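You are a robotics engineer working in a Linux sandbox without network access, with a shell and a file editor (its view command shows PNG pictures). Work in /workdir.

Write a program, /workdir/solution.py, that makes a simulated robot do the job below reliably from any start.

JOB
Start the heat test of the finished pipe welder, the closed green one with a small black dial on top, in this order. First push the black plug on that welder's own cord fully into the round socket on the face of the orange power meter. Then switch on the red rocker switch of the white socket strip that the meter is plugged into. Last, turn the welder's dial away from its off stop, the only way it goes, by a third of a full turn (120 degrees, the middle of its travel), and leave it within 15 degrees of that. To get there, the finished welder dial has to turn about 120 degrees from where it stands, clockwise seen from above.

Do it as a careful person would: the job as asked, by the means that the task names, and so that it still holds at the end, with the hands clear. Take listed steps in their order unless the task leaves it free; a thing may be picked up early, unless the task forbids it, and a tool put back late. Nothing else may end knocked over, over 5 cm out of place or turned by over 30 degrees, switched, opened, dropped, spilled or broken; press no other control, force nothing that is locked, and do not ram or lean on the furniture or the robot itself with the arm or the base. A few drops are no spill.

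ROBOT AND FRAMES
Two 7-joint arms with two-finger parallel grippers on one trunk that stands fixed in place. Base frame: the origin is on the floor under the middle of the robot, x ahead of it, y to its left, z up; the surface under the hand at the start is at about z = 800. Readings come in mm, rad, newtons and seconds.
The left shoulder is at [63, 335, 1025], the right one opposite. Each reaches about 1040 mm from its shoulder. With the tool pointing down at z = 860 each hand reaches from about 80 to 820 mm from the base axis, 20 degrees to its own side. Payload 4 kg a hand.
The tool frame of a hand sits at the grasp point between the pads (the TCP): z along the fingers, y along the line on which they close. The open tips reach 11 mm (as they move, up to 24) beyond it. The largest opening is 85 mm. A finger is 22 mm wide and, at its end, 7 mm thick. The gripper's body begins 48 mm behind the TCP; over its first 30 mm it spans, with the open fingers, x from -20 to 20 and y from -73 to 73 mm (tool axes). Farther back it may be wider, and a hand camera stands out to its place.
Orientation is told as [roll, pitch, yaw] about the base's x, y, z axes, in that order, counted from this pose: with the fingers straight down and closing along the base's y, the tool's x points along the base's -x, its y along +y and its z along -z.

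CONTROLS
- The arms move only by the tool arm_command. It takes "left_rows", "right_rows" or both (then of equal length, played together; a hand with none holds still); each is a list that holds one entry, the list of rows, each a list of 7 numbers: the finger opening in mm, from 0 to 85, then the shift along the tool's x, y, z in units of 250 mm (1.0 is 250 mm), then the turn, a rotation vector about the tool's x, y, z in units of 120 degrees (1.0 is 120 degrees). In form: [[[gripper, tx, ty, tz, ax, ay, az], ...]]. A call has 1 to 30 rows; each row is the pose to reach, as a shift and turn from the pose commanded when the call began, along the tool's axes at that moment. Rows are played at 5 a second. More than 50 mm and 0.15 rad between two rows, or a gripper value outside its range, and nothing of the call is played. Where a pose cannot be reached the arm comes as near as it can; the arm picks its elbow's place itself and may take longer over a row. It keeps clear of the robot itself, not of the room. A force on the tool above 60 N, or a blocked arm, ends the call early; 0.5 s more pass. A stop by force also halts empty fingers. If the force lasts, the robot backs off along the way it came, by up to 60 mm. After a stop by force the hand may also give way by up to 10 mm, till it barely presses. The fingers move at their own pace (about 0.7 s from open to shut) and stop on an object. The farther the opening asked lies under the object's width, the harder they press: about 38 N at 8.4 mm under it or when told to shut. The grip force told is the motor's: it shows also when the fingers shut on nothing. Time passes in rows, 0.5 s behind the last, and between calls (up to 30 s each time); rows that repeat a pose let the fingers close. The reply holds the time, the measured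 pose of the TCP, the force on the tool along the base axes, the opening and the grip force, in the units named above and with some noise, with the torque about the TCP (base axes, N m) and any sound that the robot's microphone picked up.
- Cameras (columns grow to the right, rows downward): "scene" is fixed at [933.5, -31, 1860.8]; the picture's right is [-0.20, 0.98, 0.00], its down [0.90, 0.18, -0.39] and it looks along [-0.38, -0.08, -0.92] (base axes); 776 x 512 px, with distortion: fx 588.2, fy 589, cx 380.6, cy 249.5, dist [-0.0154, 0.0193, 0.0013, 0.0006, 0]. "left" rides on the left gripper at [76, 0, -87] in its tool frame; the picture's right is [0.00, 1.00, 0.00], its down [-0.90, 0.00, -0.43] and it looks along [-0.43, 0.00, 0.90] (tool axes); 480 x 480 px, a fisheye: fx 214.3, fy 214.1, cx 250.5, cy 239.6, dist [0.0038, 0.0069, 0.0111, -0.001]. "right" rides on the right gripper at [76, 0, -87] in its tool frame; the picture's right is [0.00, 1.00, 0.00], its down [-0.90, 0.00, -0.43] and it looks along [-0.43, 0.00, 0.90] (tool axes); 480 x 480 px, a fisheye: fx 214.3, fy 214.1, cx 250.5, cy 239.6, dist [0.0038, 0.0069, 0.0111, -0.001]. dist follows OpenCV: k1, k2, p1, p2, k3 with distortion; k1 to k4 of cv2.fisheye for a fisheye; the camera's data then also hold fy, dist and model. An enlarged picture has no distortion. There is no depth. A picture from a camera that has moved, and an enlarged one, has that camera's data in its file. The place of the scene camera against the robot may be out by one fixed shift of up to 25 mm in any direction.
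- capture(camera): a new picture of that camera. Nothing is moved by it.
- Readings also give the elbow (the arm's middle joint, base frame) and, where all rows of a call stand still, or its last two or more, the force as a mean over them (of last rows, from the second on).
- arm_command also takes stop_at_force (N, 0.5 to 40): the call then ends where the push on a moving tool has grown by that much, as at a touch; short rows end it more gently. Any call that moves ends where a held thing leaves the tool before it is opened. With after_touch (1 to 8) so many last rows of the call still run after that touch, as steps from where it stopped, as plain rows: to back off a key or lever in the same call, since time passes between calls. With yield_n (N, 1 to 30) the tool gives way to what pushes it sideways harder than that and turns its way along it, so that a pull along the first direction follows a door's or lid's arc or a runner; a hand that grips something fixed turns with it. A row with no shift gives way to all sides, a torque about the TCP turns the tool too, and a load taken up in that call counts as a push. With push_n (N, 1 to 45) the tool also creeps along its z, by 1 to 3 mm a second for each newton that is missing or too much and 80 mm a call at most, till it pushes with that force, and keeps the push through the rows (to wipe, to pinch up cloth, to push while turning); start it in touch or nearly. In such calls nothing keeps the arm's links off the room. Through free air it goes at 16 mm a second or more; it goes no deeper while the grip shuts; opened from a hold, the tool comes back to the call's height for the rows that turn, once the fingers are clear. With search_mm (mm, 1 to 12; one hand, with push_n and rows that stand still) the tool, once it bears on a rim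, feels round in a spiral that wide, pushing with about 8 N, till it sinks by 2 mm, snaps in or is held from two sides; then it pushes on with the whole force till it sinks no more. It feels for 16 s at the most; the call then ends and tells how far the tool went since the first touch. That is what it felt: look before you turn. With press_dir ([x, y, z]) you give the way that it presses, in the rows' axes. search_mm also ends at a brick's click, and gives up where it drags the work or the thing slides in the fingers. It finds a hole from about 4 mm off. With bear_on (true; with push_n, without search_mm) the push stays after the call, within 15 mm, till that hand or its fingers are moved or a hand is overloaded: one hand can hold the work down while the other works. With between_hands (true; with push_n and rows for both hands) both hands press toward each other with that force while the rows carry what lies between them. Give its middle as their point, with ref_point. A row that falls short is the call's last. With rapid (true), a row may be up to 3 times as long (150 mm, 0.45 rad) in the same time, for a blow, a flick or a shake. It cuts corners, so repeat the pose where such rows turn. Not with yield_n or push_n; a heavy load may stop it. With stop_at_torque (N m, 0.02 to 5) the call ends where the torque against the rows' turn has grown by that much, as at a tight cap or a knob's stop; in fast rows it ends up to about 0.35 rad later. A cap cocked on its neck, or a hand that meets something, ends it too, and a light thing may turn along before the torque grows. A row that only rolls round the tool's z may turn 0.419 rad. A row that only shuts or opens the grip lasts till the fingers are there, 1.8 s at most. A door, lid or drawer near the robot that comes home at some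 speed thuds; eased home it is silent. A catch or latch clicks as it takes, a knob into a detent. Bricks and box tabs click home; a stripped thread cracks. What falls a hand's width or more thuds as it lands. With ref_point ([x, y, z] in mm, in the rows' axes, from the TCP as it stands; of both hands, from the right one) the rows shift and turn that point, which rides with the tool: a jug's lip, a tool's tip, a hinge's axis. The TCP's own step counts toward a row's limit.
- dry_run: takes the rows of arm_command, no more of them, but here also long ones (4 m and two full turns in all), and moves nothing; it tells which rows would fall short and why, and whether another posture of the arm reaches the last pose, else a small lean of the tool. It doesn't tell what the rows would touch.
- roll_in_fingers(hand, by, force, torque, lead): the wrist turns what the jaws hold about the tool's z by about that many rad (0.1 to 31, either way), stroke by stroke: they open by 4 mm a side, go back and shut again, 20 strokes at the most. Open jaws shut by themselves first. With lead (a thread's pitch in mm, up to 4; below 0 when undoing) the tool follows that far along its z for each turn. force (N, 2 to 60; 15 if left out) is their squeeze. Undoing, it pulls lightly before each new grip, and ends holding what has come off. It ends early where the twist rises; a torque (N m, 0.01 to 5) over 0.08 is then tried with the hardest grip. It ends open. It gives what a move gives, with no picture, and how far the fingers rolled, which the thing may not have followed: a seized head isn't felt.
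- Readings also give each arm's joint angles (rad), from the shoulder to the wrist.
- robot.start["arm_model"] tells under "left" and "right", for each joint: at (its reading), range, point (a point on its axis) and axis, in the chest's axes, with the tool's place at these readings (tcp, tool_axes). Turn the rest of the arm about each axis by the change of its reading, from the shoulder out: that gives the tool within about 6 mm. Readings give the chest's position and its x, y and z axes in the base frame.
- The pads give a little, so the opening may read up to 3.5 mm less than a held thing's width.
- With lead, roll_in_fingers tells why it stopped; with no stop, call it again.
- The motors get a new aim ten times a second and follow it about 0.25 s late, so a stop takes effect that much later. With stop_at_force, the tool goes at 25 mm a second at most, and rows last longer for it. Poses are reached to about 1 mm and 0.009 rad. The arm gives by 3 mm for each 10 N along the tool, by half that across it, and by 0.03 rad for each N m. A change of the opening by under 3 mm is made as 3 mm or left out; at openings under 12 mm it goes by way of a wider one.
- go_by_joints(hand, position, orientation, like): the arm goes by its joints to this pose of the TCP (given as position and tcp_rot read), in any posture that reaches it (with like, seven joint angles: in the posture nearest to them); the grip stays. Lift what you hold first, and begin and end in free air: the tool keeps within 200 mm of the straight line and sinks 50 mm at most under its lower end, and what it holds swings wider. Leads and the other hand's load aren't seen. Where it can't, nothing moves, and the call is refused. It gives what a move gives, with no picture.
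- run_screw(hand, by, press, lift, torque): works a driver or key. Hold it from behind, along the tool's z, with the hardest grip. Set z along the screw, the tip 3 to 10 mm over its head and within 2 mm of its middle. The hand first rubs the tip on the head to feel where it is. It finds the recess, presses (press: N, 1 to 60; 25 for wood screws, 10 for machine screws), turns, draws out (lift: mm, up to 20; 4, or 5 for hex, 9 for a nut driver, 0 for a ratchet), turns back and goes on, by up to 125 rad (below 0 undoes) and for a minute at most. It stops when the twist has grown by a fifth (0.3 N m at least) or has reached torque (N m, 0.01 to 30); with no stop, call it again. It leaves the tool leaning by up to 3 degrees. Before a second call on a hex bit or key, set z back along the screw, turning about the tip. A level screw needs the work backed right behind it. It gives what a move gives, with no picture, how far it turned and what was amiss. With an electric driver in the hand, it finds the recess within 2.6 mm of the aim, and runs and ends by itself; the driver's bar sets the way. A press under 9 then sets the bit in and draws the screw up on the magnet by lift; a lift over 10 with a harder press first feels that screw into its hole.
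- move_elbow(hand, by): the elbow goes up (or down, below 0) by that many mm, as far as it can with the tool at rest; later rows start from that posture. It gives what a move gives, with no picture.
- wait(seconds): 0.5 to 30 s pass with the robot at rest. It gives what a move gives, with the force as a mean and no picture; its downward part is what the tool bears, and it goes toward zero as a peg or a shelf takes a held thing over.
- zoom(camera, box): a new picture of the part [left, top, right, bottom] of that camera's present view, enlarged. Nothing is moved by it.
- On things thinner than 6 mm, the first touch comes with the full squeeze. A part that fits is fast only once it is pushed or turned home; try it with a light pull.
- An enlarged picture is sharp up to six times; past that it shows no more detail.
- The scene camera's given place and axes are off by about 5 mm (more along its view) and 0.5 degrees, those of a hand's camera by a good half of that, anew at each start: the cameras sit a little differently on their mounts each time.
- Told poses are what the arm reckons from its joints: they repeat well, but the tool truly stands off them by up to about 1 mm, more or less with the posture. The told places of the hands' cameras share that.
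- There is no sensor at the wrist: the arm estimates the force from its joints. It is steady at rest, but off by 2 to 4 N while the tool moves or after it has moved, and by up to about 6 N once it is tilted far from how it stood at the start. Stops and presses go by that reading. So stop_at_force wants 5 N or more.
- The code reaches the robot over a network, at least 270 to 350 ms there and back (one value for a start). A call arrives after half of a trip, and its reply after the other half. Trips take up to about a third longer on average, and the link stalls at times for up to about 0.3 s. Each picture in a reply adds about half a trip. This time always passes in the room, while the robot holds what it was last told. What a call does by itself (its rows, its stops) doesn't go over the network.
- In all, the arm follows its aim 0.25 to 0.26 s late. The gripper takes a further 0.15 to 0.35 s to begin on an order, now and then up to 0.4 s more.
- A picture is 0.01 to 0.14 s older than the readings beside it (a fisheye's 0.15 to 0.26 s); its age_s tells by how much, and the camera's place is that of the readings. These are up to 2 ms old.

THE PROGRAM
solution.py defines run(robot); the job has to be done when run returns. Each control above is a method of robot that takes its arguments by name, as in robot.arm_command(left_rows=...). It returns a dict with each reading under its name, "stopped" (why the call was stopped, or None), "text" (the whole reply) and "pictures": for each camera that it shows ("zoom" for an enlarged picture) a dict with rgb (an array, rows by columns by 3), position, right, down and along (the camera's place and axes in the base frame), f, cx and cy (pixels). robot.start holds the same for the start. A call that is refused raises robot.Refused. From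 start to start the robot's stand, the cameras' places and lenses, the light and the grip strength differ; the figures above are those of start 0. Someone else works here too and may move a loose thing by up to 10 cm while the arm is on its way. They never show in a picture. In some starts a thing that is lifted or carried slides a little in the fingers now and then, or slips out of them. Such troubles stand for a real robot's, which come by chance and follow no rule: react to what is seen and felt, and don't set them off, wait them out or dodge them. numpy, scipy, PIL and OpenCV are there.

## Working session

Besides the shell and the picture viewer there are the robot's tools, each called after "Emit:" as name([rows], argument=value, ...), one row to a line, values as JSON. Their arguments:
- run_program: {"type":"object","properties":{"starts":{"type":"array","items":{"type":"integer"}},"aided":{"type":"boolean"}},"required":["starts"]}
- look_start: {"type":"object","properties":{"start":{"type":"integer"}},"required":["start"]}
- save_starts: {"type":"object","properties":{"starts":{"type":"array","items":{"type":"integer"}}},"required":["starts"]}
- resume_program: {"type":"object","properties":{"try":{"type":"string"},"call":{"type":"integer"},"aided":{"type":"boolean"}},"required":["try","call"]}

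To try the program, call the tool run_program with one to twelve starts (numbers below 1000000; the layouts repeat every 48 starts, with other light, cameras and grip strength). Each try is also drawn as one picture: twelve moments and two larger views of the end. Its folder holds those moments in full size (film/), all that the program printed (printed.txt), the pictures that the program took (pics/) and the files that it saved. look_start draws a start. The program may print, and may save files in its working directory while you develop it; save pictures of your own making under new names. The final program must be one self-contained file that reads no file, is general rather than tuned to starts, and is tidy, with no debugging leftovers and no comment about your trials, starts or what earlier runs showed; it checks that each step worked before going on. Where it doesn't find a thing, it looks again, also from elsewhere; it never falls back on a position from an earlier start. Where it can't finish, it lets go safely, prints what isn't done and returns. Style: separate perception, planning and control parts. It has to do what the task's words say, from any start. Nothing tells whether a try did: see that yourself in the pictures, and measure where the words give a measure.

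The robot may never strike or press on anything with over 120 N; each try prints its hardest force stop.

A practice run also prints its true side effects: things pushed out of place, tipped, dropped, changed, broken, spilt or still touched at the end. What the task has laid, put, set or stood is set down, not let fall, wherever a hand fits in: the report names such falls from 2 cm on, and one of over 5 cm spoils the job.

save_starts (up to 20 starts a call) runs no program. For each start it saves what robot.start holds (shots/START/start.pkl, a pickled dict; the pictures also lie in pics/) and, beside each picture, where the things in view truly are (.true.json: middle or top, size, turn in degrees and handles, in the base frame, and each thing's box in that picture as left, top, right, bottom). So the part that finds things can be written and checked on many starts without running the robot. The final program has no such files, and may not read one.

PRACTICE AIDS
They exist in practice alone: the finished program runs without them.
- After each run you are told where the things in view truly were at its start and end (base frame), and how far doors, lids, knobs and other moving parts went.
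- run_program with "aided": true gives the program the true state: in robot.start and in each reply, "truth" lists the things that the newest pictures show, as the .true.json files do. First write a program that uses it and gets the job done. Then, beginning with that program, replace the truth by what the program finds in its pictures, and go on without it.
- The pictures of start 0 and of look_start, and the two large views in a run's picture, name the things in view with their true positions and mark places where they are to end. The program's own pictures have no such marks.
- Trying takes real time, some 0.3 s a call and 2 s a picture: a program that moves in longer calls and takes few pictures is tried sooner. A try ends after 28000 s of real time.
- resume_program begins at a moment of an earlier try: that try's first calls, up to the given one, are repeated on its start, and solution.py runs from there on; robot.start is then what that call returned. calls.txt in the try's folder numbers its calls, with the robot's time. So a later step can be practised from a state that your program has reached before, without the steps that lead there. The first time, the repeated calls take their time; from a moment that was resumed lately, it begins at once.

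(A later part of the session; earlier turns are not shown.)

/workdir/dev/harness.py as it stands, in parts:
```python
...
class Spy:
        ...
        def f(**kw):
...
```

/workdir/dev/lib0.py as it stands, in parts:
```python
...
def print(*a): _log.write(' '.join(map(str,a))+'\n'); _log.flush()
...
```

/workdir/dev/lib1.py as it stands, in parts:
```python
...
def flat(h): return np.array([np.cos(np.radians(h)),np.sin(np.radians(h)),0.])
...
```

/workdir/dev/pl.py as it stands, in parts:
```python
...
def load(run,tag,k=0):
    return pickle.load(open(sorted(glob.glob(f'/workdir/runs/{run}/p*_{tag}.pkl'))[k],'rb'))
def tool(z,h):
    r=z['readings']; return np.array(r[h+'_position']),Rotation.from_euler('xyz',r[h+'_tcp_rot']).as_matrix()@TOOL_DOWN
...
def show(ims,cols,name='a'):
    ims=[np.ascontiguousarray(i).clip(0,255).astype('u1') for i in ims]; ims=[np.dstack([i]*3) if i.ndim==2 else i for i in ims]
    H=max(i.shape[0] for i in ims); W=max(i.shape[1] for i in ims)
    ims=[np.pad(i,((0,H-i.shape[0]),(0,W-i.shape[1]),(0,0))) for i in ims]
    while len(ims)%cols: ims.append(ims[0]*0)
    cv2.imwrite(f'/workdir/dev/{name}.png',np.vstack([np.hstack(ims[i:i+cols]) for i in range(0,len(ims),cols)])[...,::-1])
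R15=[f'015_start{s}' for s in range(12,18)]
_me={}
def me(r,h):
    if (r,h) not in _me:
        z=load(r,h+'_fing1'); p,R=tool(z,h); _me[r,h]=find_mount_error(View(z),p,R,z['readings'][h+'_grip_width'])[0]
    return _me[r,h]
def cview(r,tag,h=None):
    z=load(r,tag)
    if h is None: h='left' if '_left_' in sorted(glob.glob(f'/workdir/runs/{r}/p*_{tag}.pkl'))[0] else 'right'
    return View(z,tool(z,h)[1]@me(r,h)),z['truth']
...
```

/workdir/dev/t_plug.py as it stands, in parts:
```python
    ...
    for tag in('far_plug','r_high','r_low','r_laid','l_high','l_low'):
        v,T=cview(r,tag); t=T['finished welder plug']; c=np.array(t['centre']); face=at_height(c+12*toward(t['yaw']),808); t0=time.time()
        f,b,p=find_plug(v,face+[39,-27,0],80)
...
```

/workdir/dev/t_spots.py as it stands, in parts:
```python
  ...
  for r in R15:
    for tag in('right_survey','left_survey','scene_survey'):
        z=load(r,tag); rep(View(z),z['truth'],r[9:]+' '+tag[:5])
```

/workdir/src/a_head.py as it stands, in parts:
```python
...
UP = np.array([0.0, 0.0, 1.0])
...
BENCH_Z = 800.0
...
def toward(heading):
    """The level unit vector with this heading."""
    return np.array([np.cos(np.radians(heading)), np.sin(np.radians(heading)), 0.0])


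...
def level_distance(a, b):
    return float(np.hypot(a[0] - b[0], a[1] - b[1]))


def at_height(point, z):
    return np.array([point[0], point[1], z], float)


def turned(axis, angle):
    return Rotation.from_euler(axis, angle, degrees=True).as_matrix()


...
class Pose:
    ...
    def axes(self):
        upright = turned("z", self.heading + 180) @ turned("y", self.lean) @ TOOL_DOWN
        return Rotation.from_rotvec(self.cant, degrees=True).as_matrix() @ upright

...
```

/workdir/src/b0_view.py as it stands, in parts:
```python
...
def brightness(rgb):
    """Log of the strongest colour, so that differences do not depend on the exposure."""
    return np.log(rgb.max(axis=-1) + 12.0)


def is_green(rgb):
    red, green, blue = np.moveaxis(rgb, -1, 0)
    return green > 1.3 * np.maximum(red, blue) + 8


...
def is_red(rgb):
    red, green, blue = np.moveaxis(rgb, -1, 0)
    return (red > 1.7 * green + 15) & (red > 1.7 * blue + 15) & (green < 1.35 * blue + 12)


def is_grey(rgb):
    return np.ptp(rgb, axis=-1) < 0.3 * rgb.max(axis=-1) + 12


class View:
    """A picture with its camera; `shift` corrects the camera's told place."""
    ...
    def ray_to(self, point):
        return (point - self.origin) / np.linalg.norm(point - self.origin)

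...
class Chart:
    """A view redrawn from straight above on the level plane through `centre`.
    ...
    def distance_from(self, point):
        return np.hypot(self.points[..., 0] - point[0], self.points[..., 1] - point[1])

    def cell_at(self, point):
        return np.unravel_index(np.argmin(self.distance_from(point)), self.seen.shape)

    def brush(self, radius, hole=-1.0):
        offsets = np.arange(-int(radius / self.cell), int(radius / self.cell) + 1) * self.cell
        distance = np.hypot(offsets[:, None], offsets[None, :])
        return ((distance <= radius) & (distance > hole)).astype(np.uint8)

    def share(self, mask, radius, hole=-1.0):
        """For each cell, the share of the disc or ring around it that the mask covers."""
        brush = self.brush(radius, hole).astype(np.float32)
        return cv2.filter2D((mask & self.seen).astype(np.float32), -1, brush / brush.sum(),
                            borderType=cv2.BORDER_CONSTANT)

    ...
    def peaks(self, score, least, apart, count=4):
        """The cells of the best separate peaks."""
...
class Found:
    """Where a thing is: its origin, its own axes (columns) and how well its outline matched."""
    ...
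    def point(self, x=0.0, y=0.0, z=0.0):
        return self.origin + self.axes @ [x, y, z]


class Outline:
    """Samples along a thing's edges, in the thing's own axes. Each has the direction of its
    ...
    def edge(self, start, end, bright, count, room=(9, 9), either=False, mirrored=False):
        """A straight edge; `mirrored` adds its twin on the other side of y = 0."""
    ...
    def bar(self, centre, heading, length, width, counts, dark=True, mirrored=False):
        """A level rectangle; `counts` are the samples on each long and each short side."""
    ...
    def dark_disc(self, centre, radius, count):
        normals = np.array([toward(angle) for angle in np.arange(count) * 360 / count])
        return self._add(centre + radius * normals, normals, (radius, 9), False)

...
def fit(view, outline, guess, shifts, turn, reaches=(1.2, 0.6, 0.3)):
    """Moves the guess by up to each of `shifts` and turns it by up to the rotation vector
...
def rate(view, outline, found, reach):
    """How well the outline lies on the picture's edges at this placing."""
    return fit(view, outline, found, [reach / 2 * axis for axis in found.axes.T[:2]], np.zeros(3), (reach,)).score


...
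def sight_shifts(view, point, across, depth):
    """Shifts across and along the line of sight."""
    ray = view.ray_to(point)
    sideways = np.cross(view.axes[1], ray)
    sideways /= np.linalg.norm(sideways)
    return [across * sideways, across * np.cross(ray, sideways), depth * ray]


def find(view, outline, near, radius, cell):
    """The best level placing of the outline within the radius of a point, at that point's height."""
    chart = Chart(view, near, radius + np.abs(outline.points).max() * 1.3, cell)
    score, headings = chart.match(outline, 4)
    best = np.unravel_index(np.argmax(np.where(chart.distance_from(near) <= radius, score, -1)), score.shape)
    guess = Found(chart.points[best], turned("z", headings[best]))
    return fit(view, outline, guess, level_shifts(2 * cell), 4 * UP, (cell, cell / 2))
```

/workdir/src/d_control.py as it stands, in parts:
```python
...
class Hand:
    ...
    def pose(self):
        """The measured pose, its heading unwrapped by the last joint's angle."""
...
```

View /workdir/dev/a.png

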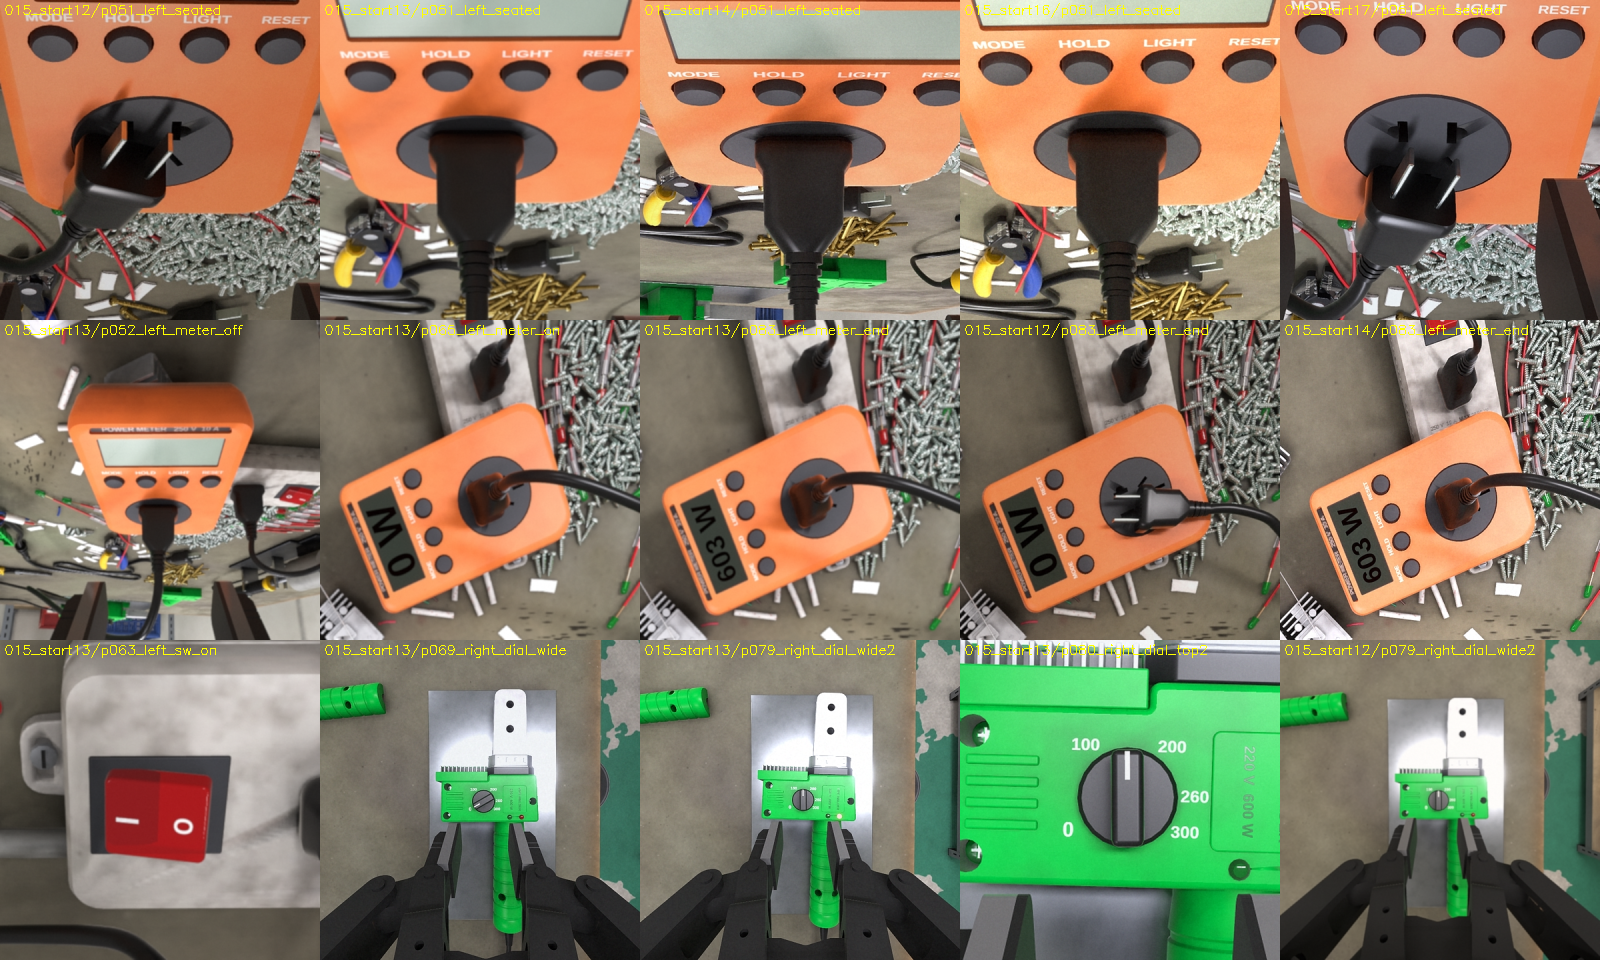

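```bash
cd /workdir; cat > src/b1_perception.py <<'E'


# ======================================================================================
# Perception: the shapes of the things
# ======================================================================================

X, Y = toward(0), toward(90)
PLUG_WIDTH, PIN_LENGTH, PIN_PITCH, RIDGE_WIDTH = 24.0, 16.0, 12.7, 7.0
PLUG_Z, SOCKET_Z, ROCKER_Z, WELDER_Z = (BENCH_Z + height for height in (8.0, 57.0, 25.0, 46.0))
PIN_SIDES = ((PIN_PITCH / 2 - 0.75, Y), (PIN_PITCH / 2 + 0.75, -Y))
STANDING = np.column_stack([-UP, -Y, -X])


def finger_outline(opening):
    tip, inner = 18.8, opening / 2 - 0.4
    return (Outline()
            .edge([-11, inner, tip - 25], [-11, inner, tip], -Y, 12, mirrored=True)
            .edge([-9, inner, tip], [9, inner, tip], -Y, 10, mirrored=True)
            .edge([9.7, inner, tip], [9.7, inner + 7, tip], UP, 10, either=True, mirrored=True))


def socket_outline(keys):
    """The meter's face; origin between the two straight slots, x away from the display."""
    outline = (Outline().dark_disc(7 * X, 22.0, 48)
               .bar(PIN_PITCH / 2 * Y, 0, 8.6, 2.4, (4, 2), mirrored=True)
               .bar(13.7 * X + 6.45 * Y, 30, 7.2, 1.9, (3, 2), mirrored=True)
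               .bar(22 * X, 0, 7.1, 1.9, (3, 2)))
    for y in (-23.3, -6.0, 11.4, 28.7) if keys else ():
        outline.dark_disc(np.array([-34.7, y, 0]), 5.6, 8)
    return outline


def rocker_outline():
    """The red rocker in its dark frame, x along the way it rocks."""
    return Outline().bar(0 * X, 0, 26.2, 22.4, (12, 10)).bar(2 * UP, 0, 19.8, 17.5, (8, 6), dark=False)


def welder_outline():
    """The welder's top with its dial and screw holes; origin under the dial, x toward the heating plate."""
    outline = Outline().dark_disc(4 * UP, 11.1, 30)
    for x, y in ((0, -48.5), (-14, 36.5), (14.5, 36)):
        outline.dark_disc(np.array([x, y, -1]), 3.6, 10)
    return outline


def pointer_outline():
    return Outline().bar(7.6 * X, 0, 6.2, 1.2, (10, 2), dark=False)


def body_outline(front_z=0.0):
    """The plug's body; origin in the middle of its face, x along the pins, y across them."""
    outline = Outline().edge([0, -10, front_z], [0, 10, front_z], X, 8)
    side = [(-1, 12), (-6.5, 12), (-10, 10.2), (-22, 9.6), (-29, 4.6), (-42, 3.5)]
    for (x0, y0), (x1, y1) in zip(side, side[1:]):
        outline.edge([x0, y0, 0], [x1, y1, 0], Y, int((x0 - x1) / 2.5) + 1, room=(y1, 9), mirrored=True)
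    return outline


def with_pins(outline):
    for y, inward in PIN_SIDES:
        outline.edge([5, y, 3], [15, y, 3], inward, 5, room=(9, 0.7), mirrored=True)
    return outline.edge([15.6, 6, 2], [15.6, 6.7, 2], -X, 2, mirrored=True)


def held_plug_outline():
    """What the hand's camera sees of the plug in its fingers: the flange and the ends of the pins."""
    top, tip = 2.8, 14.8
    outline = (Outline().edge([0, -9.5, 8], [0, 9.5, 8], X, 14)
               .edge([-1.5, 12, 5], [-5, 12, 5], Y, 3, mirrored=True)
               .edge([tip, 5.8, top], [tip, 6.9, top], -X, 5, mirrored=True))
    for y, inward in PIN_SIDES:
        outline.edge([tip - 4, y, top], [tip, y, top], inward, 4, room=(9, 0.7), mirrored=True)
        outline.edge([tip - 9, y, top], [tip - 4, y, top], inward, 3, room=(9, 0.7), either=True, mirrored=True)
    return outline


# ======================================================================================
# Perception: close views (each finder gives None where the thing is not seen)
# ======================================================================================

def if_good(found, least):
    return found if found.score >= least else None


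def find_fingers(view, tool, opening):
    """The tool frame as the camera sees it, which tells how far the camera sits off its told place."""
    shifts = sight_shifts(view, tool.point(z=20), 9, 14)
    return if_good(fit(view, finger_outline(opening), tool, shifts, np.zeros(3), (1.0, 0.5, 0.25)), 0.35)


def find_plug(view, near, radius):
    rough = find(view, with_pins(body_outline()), near, radius, 0.8)
    front_z = 7.0 if view.ray_to(rough.origin) @ rough.axes[:, 0] > 0 else -7.0
    plug = fit(view, with_pins(body_outline(front_z)), rough,
               [6 * rough.axes[:, 0], 1.5 * rough.axes[:, 1]], 4 * UP, (0.8, 0.4))
    parts = rate(view, body_outline(front_z), plug, 0.8), rate(view, with_pins(Outline()), plug, 0.6)
    return if_good(replace(plug, score=min(np.mean(parts), min(parts) + 0.2)), 0.5)


def find_held_plug(view, expected):
    """The plug between the pads, where it may have slid and tipped from its expected pose."""
    across, ray = expected.axes[:, 1], view.ray_to(expected.origin)
    shifts = [3.5 * across, 14 * np.cross(ray, across), 14 * ray]
    return if_good(fit(view, held_plug_outline(), expected, shifts, 35 * across, (0.9, 0.5, 0.25)), 0.62)


def find_socket(view, near, radius):
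    return if_good(find(view, socket_outline(keys=True), at_height(near, SOCKET_Z), radius, 0.9), 0.5)


def refind_socket(view, socket):
    """The socket, with its distance from the camera measured as well."""
    shifts = sight_shifts(view, socket.origin, 6, 10)
    return if_good(fit(view, socket_outline(keys=False), socket, shifts, 4 * UP), 0.5)


def plug_gap(view, socket):
    """How far the face of the plug that stands in the socket is above it."""
    socket = fit(view, socket_outline(keys=True), socket, sight_shifts(view, socket.origin, 4, 5), np.zeros(3))
    standing = Found(socket.point(z=5), socket.axes @ STANDING)
    plug = fit(view, body_outline(7.5), standing, [9 * UP, 1.5 * socket.axes[:, 1]], np.zeros(3), (0.8, 0.4))
    return plug.origin[2] - socket.origin[2], plug.score, socket.score


def display_is_on(view, socket):
    """Whether the meter's display holds dark digits."""
    chart = Chart(view, socket.point(-58.2, 1.6), 24, 0.4, socket.heading)
    rows = len(chart.rgb) // 2 + np.arange(-18, 19)
    face = brightness(chart.rgb[rows])
    return np.percentile(face, 70) - np.percentile(face, 7)


def find_rocker(view, near, radius):
    """The rocker, its x toward the end marked with the bar, which is narrower than the ring."""
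    rocker = find(view, rocker_outline(), at_height(near, ROCKER_Z), radius, 0.6)
    chart = Chart(view, rocker.point(z=2.5), 8.4, 0.2, rocker.heading)
    white = chart.rgb[:, 17:-17, 1:].mean(axis=-1)
    widths = []
    for end in (white[:35], white[-35:]):
        columns = np.nonzero(end > (np.median(end) + end.max()) / 2)[1]
        widths.append(columns.std() if len(columns) else np.inf)
    return replace(rocker, axes=rocker.axes @ turned("z", 180 * (widths[0] < widths[1]))), widths


def find_welder(view, near, radius):
    return if_good(find(view, welder_outline(), at_height(near, WELDER_Z), radius, 0.8), 0.4)


def find_pointer(view, welder):
    return if_good(find(view, pointer_outline(), welder.point(z=11), 2.0, 0.3), 0.4)


def lamp_is_lit(view, welder):
    """Whether the red heating lamp outshines the green case."""
    chart = Chart(view, welder.point(-15.5, -37), 8, 0.4)
    lamp = chart.rgb[chart.distance_from(welder.point(-15.5, -37)) < 3.5]
    return np.percentile(lamp[:, 0], 80) / np.median(chart.rgb[..., 1])
E
cat > dev/t_rest.py <<'E'
exec(open('/workdir/dev/pl.py').read())
def me(r,h):
    if (r,h) not in _me:
        z=load(r,h+'_fing1'); p,R=tool(z,h); _me[r,h]=R.T@(p-find_fingers(View(z),Found(p,R),z['readings'][h+'_grip_width']).origin)
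    return _me[r,h]
if_good=lambda f,l:f
for r in R15:
    print(r); msg=' sock'
    for tag in('far_meter','hovA','hovB','meter_on','meter_end','meter_off'):
        v,T=cview(r,tag); s=at_height(np.array(T['power meter']['centre'])+[5.3,-15.3,0],857); f=find_socket(v,s+[9,9,0],30)
        msg+=f' | {tag} {f.score:.2f} {(f.origin-s)[:2]} {f.heading:.0f}'+(f' disp {display_is_on(v,f):.2f}' if 'meter' in tag else '')
    print(msg); v,T=cview(r,'seated'); print(' gap',np.round(plug_gap(v,Found(s,turned('z',-67))),2).tolist()); msg=' rock'
    for tag in('far_sw','sw_top','sw_mid','sw_low','sw_on'):
        v,T=cview(r,tag); s=np.array(T['socket strip switch']['pivot']); f,w=find_rocker(v,s+[9,9,0],25)
        msg+=f' | {tag} {f.score:.2f} {(f.origin-s)[:2]} {f.heading:.0f} {np.array(w)}'
    print(msg); msg=' weld'
    for tag in('far_dial','dial_wide','dial_wide2'):
        v,T=cview(r,tag); s=np.array(T['finished welder dial']['centre']); f=find_welder(v,s+[9,9,0],30); p=find_pointer(v,f)
        msg+=f' | {tag} {f.score:.2f} {(f.origin-s)[:2]} {f.heading:.1f} ptr {p.score:.2f} {p.heading:.1f} lamp {lamp_is_lit(v,f):.2f}'
    print(msg,{k:v for k,v in T['finished welder dial'].items() if k in('yaw','turn','angle','value')})
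print(T['finished welder dial'])
E
python dev/t_rest.py
```

```text
015_start12
 sock | far_meter 0.93 [0.4 1.7] -67 disp 0.02 | hovA 0.94 [-2.2  3.7] -67 | hovB 0.76 [-2.5  4.6] -66 | meter_on 0.72 [-0.4  1.2] -67 disp 1.44 | meter_end 0.72 [-0.1  1.6] -67 disp 1.43 | meter_off 0.57 [-2.5  4.5] -67 disp 0.30
 gap [9.77, 0.15, 0.57]
 rock | far_sw 0.69 [0.2 1.2] 18 [3.2 1.8] | sw_top 0.66 [0.3 1.5] 17 [5.3 1.6] | sw_mid 0.74 [-0.2 -1.4] 17 [5.1 1.5] | sw_low 0.63 [ 0.3 -2.3] 17 [15.9 14.1] | sw_on 0.60 [ 0.5 -2. ] 17 [5.4 1.7]
 weld | far_dial 0.80 [-1.8 -1.1] -0.2 ptr 0.78 115.1 lamp 0.55 | dial_wide 0.60 [ 0.2 -0.4] -0.2 ptr 0.63 119.7 lamp 0.52 | dial_wide2 0.63 [-0.2 -0.2] -0.3 ptr 0.55 -0.5 lamp 0.51 {}
015_start13
 sock | far_meter 0.89 [1.2 0.6] -66 disp 0.01 | hovA 0.91 [-1.4  1.6] -67 | hovB 0.82 [-1.5  2.5] -66 | meter_on 0.59 [0.7 0.6] -67 disp 1.40 | meter_end 0.57 [1.2 0.8] -67 disp 1.31 | meter_off 0.37 [-1.8  2.9] -67 disp 0.11
 gap [-0.18, 0.75, 0.39]
 rock | far_sw 0.59 [1.5 0.7] 17 [5.4 2. ] | sw_top 0.67 [0.8 0.6] 17 [5.3 1.7] | sw_mid 0.66 [ 1.  -2.8] 17 [5.3 1.7] | sw_low 0.64 [ 1.1 -3.2] -163 [13.9 14.2] | sw_on 0.65 [ 1.2 -3.3] 17 [5.3 1.7]
 weld | far_dial 0.66 [0.9 0.7] -0.5 ptr 0.81 120.1 lamp 0.59 | dial_wide 0.76 [ 0.9 -0.2] 0.1 ptr 0.83 120.5 lamp 0.47 | dial_wide2 0.80 [1.3 0.3] -1.3 ptr 0.68 0.1 lamp 1.11 {}
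015_start14
 sock | far_meter 0.91 [0.1 3. ] -66 disp 0.03 | hovA 0.93 [-2.   2.5] -67 | hovB 0.85 [-2.3  3.2] -67 | meter_on 0.64 [-0.7  2.7] -67 disp 1.33 | meter_end 0.65 [-0.7  2.8] -67 disp 1.38 | meter_off 0.34 [-4.   5.9] -66 disp 0.08
 gap [0.47, 0.78, 0.37]
 rock | far_sw 0.75 [0.2 2.6] 17 [5.2 1.4] | sw_top 0.64 [-0.3  2.1] 17 [5.2 1.4] | sw_mid 0.63 [ 0.7 -0.8] 17 [5.3 1.5] | sw_low 0.62 [ 0.5 -1.7] -163 [ 9.  12.7] | sw_on 0.64 [ 0.3 -1.9] 17 [5.4 1.5]
 weld | far_dial 0.61 [-1.3  1.1] -0.2 ptr 0.72 119.5 lamp 0.59 | dial_wide 0.62 [-0.5  0.7] -0.0 ptr 0.65 119.1 lamp 0.52 | dial_wide2 0.65 [-0.1  0.9] -0.8 ptr 0.54 0.3 lamp 1.04 {}
015_start15
 sock | far_meter 0.91 [-0.4 -0.5] -66 disp 0.01 | hovA 0.92 [-2.1  1.6] -66 | hovB 0.82 [-2.3  2.9] -67 | meter_on 0.63 [-0.8 -0.1] -67 disp 1.44 | meter_end 0.63 [-0.6  0. ] -66 disp 1.47 | meter_off 0.44 [-1.9  2.1] -66 disp 0.02
 gap [0.46, 0.74, 0.43]
 rock | far_sw 0.78 [-0.8 -0.7] 17 [5.3 1.8] | sw_top 0.69 [ 0.1 -0.4] 17 [5.3 1.7] | sw_mid 0.67 [ 0.1 -1.6] 17 [5.3 1.6] | sw_low 0.66 [ 0.6 -3. ] 17 [14.4 14.2] | sw_on 0.67 [ 0.4 -3.1] 17 [5.3 1.7]
 weld | far_dial 0.73 [-2.   2.6] -0.3 ptr 0.81 119.7 lamp 0.52 | dial_wide 0.67 [0.3 0.7] 0.4 ptr 0.73 119.7 lamp 0.46 | dial_wide2 0.70 [0.9 0.7] -1.9 ptr 0.63 -0.2 lamp 1.04 {}
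015_start16
 sock | far_meter 0.91 [0.9 0.3] -67 disp 0.02 | hovA 0.90 [-1.8  3.3] -67 | hovB 0.74 [-1.3  3.5] -67 | meter_on 0.60 [0.3 0.4] -67 disp 1.30 | meter_end 0.61 [0.6 0.7] -67 disp 1.33 | meter_off 0.38 [-1.9  4.7] -66 disp 0.09
 gap [0.24, 0.71, 0.38]
 rock | far_sw 0.64 [ 0.7 -0.2] 16 [5.2 1.7] | sw_top 0.66 [1.1 0.8] 17 [5.3 1.5] | sw_mid 0.74 [-0.4 -1.7] 17 [5.3 1.5] | sw_low 0.63 [ 0.2 -1.9] -163 [14.  14.2] | sw_on 0.65 [ 0.5 -2.4] 17 [5.4 1.6]
 weld | far_dial 0.78 [-3.6  5.3] -0.3 ptr 0.87 115.2 lamp 0.54 | dial_wide 0.66 [-2.3  0.8] 0.4 ptr 0.67 120.4 lamp 0.50 | dial_wide2 0.69 [-2.6  0.9] -0.0 ptr 0.58 0.4 lamp 1.04 {}
015_start17
 sock | far_meter 0.94 [0.9 0.9] -67 disp 0.01 | hovA 0.92 [-1.9  3.6] -67 | hovB 0.72 [-2.5  5.1] -67 | meter_on 0.69 [0.3 1.5] -66 disp 1.41 | meter_end 0.70 [0.6 1.4] -66 disp 1.42 | meter_off 0.65 [-2.5  4. ] -67 disp 0.23
 gap [4.0, 0.22, 0.66]
 rock | far_sw 0.60 [0.6 0.4] 17 [5.1 1.5] | sw_top 0.66 [0.9 1.3] 17 [5.2 1.3] | sw_mid 0.70 [ 0.4 -1.8] 17 [5.2 1.4] | sw_low 0.65 [ 0.5 -2.8] 17 [13.5 12.8] | sw_on 0.65 [ 0.9 -3. ] 17 [5.4 1.5]
 weld | far_dial 0.72 [-1.6  0.9] -0.8 ptr 0.80 115.0 lamp 0.54 | dial_wide 0.70 [-0.2  0.2] -0.1 ptr 0.77 120.3 lamp 0.47 | dial_wide2 0.71 [ 0.5 -1.3] -0.6 ptr 0.65 -0.2 lamp 0.48 {}
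{'name': 'finished welder dial', 'centre': [716.0, -436.0, 853.0], 'handles': [[716.0, -436.0, 854.0]], 'moves': 'turns', 'axis': [0.0, 0.0, -1.0], 'pivot': [716.0, -436.0, 845.0], 'now': 119.3, 'shut_open': [0.0, 240.0]}
```

```bash
cd /workdir; python - <<'E'
s=open('src/b1_perception.py').read()
i=s.index('def plug_gap')
s=s[:i]+'''def plug_gap(view, socket):
    """How far the face of the plug that stands in the socket is above it."""
    socket = fit(view, socket_outline(keys=True), socket, sight_shifts(view, socket.origin, 4, 5), np.zeros(3))
    standing = Found(socket.point(z=5), socket.axes @ STANDING)
    plug = fit(view, body_outline(7.5), standing, [9 * UP, 1.5 * socket.axes[:, 1]], np.zeros(3), (0.8, 0.4))
    return float(plug.origin[2] - socket.origin[2]) if plug.score > 0.45 else None


def display_is_on(view, socket):
    """Whether the meter's display holds dark digits."""
    chart = Chart(view, socket.point(-58.2, 1.6), 24, 0.4, socket.heading)
    face = brightness(chart.rgb[len(chart.rgb) // 2 + np.arange(-18, 19)])
    return np.percentile(face, 70) - np.percentile(face, 7) > 0.6


def find_rocker(view, near, radius):
    """The rocker, its x toward the end marked with the bar, which is narrower than the ring."""
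    rocker = find(view, rocker_outline(), at_height(near, ROCKER_Z), radius, 0.6)
    face = Chart(view, rocker.point(z=2.5), 8.4, 0.2, rocker.heading).rgb[:, 17:-17]
    if is_red(face).mean() < 0.3:
        return None
    white = face[..., 1:].mean(axis=-1)
    widths = [np.nonzero(end >= (np.median(end) + end.max()) / 2)[1].std() for end in (white[:35], white[-35:])]
    return if_good(replace(rocker, axes=rocker.axes @ turned("z", 180 * (widths[0] < widths[1]))), 0.4)


def find_welder(view, near, radius):
    """The closed welder: its case holds a dial with a pointer."""
    welder = if_good(find(view, welder_outline(), at_height(near, WELDER_Z), radius, 0.8), 0.45)
    return welder if welder and find_pointer(view, welder) else None


def find_pointer(view, welder):
    return if_good(find(view, pointer_outline(), welder.point(z=11), 2.0, 0.3), 0.4)


def lamp_is_lit(view, welder):
    """Whether the welder's red heating lamp outshines the green case."""
    lamp = welder.point(-15.5, -37)
    chart = Chart(view, lamp, 8, 0.4)
    return np.percentile(chart.rgb[chart.distance_from(lamp) < 3.5][:, 0], 80) > 0.8 * np.median(chart.rgb[..., 1])


# ======================================================================================
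# Perception: overviews
# ======================================================================================

def bench_chart(view, z):
    return Chart(view, np.array([600.0, 0.0, z]), 680, 2.0)


def ringed_spots(view, z, core, core_radius, ring, ring_radii):
    """The likeliest places where one colour lies inside a ring of another."""
    chart = bench_chart(view, z)
    score = chart.share(core(chart.rgb), core_radius) * chart.share(ring(chart.rgb), *ring_radii)
    return [chart.points[cell] for cell in chart.peaks(score, 0.4, 40, 3)]


def socket_spots(view):
    return ringed_spots(view, SOCKET_Z, is_grey, 18, is_orange, (34, 26))


def dial_spots(view):
    return ringed_spots(view, WELDER_Z, lambda rgb: ~is_green(rgb), 9, is_green, (22, 14))


def rocker_spots(view):
    return ringed_spots(view, ROCKER_Z, is_red, 7, is_grey, (24, 14))


class BenchMap:
    """What an overview shows lying on the bench: cords and free room."""
    LARGEST_GAP = 45.0

    def __init__(self, view):
        self.chart = Chart(view, np.array([600.0, 0.0, BENCH_Z + 3]), 680, 2.0)
        self.image = brightness(self.chart.rgb)
        self.shade = cv2.medianBlur((40 * self.image).astype(np.uint8), 31) / 40 - self.image

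    def cord_gaps(self, welder):
        """For each cell, how much bare bench lies on the best way to it along cords from the welder."""
        chart = self.chart
        thin = cv2.morphologyEx(self.image, cv2.MORPH_BLACKHAT, chart.brush(16))
        cord = np.clip(np.minimum(thin, self.shade) / 0.25, 0, 1) * chart.seen
        cost = chart.cell * (0.01 + (1 - cord) ** 2)
        index = np.arange(cost.size).reshape(cost.shape)
        neighbours = (index[1:, 1:-1], index[:-1, 2:], index[1:, 2:], index[1:, :-2])
        starts, ends = np.tile(index[:-1, 1:-1].ravel(), 4), np.concatenate([part.ravel() for part in neighbours])
        lengths = np.repeat([1, 1, 2 ** 0.5, 2 ** 0.5], len(starts) // 4)
        graph = coo_matrix((lengths * (cost.flat[starts] + cost.flat[ends]) / 2, (starts, ends)), (cost.size,) * 2)
        handle_end = index[chart.distance_from(welder.point(-150, -21)) < 25]
        gaps = dijkstra(graph.tocsr(), False, handle_end, min_only=True).reshape(cost.shape)
        return np.where(cord > 0.7, gaps, np.inf)

    def places_along(self, gaps, apart):
        """Places that cover the traced cord, its surest part first and from the far end."""
        score = np.where(gaps < self.LARGEST_GAP / 2, 2 * self.LARGEST_GAP + gaps, self.LARGEST_GAP - gaps)
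        return [at_height(self.chart.points[cell], PLUG_Z) for cell in self.chart.peaks(score, 0, apart, 16)]

    def is_on_cord(self, gaps, plug):
        return gaps[self.chart.distance_from(plug.point(-50)) < 20].min() < self.LARGEST_GAP

    def clearances(self):
        """For each cell, the distance to the nearest thing on the bench."""
        bare = (np.abs(self.shade) < 0.2) & self.chart.seen & is_grey(self.chart.rgb * [0.85, 1, 1])
        bare = cv2.morphologyEx(bare.astype(np.uint8), cv2.MORPH_CLOSE, np.ones((2, 2), np.uint8))
        return self.chart.cell * cv2.distanceTransform(bare, cv2.DIST_L2, 5)

    def looks_same(self, other, point):
        """Whether both maps show the same at this point."""
        def patch(bench, half):
            row, column = bench.chart.cell_at(point)
            return cv2.getRectSubPix(bench.image, (2 * half + 1,) * 2, (float(column), float(row)))
        return cv2.matchTemplate(patch(other, 14), patch(self, 11), cv2.TM_CCOEFF_NORMED).max() > 0.85
'''
open('src/b1_perception.py','w').write(s)
E
python - <<'E'
s=open('/workdir/dev/pl.py').read()
s=s.replace("_me[r,h]=find_mount_error(View(z),p,R,z['readings'][h+'_grip_width'])[0]","_me[r,h]=R.T@(p-find_fingers(View(z),Found(p,R),z['readings'][h+'_grip_width']).origin)")
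open('/workdir/dev/pl.py','w').write(s)
exec(s)
ims=[];b=[]
for r in R15:
    z=load(r,'right_survey'); v=View(z); T=z['truth']; t0=time.time(); m=BenchMap(v); w=Found(np.array(T['finished welder dial']['centre']),np.eye(3)); g=m.cord_gaps(w)
    p=np.array(T['finished welder plug']['centre']); pl=m.places_along(g,75); d=p+[-45,376,0]
    print(r,[int(level_distance(q,p)) for q in pl],g[m.chart.distance_from(p-[38,0,0])<20].min(),g[m.chart.distance_from(d)<40].min(),time.time()-t0)
    im=m.chart.rgb.copy(); im[g<45]=(255,255,0); im[g<22]=(255,0,0); c=m.clearances(); im[...,2]=np.where(c>30,np.minimum(c*3,255),im[...,2])
    ims.append(cv2.resize(im[170:520,60:460],None,fx=1.3,fy=1.3))
show(ims,3)
E
```

```text
015_start12 [407, 191, 369, 18, 63, 212, 138, 214, 171, 241, 327, 317, 93, 396, 419, 369] 10.202084332767862 103.03241202445544 0.5602657794952393
015_start13 [275, 337, 431, 362, 573, 193, 200, 497, 157, 95, 418, 380, 245, 204, 336, 129] 27.691794458785292 93.51850798865149 0.4101870059967041
015_start14 [629, 368, 557, 21, 55, 130, 207, 173, 362, 206, 243, 332, 315, 476, 390, 121] 19.75819063809286 91.48156637697066 0.3972444534301758
015_start15 [84, 367, 170, 207, 25, 51, 127, 203, 365, 328, 159, 232, 309, 390, 420, 405] 10.359108582394379 90.83904320258922 0.4092268943786621
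015_start16 [377, 202, 362, 21, 59, 136, 211, 330, 168, 239, 313, 387, 417, 393, 322, 141] 10.176504961793183 94.83606905903764 0.4306635856628418
015_start17 [148, 187, 380, 27, 119, 49, 132, 202, 208, 361, 321, 173, 240, 309, 389, 414] 10.129300849146434 81.64477358875907 0.4020421504974365
```

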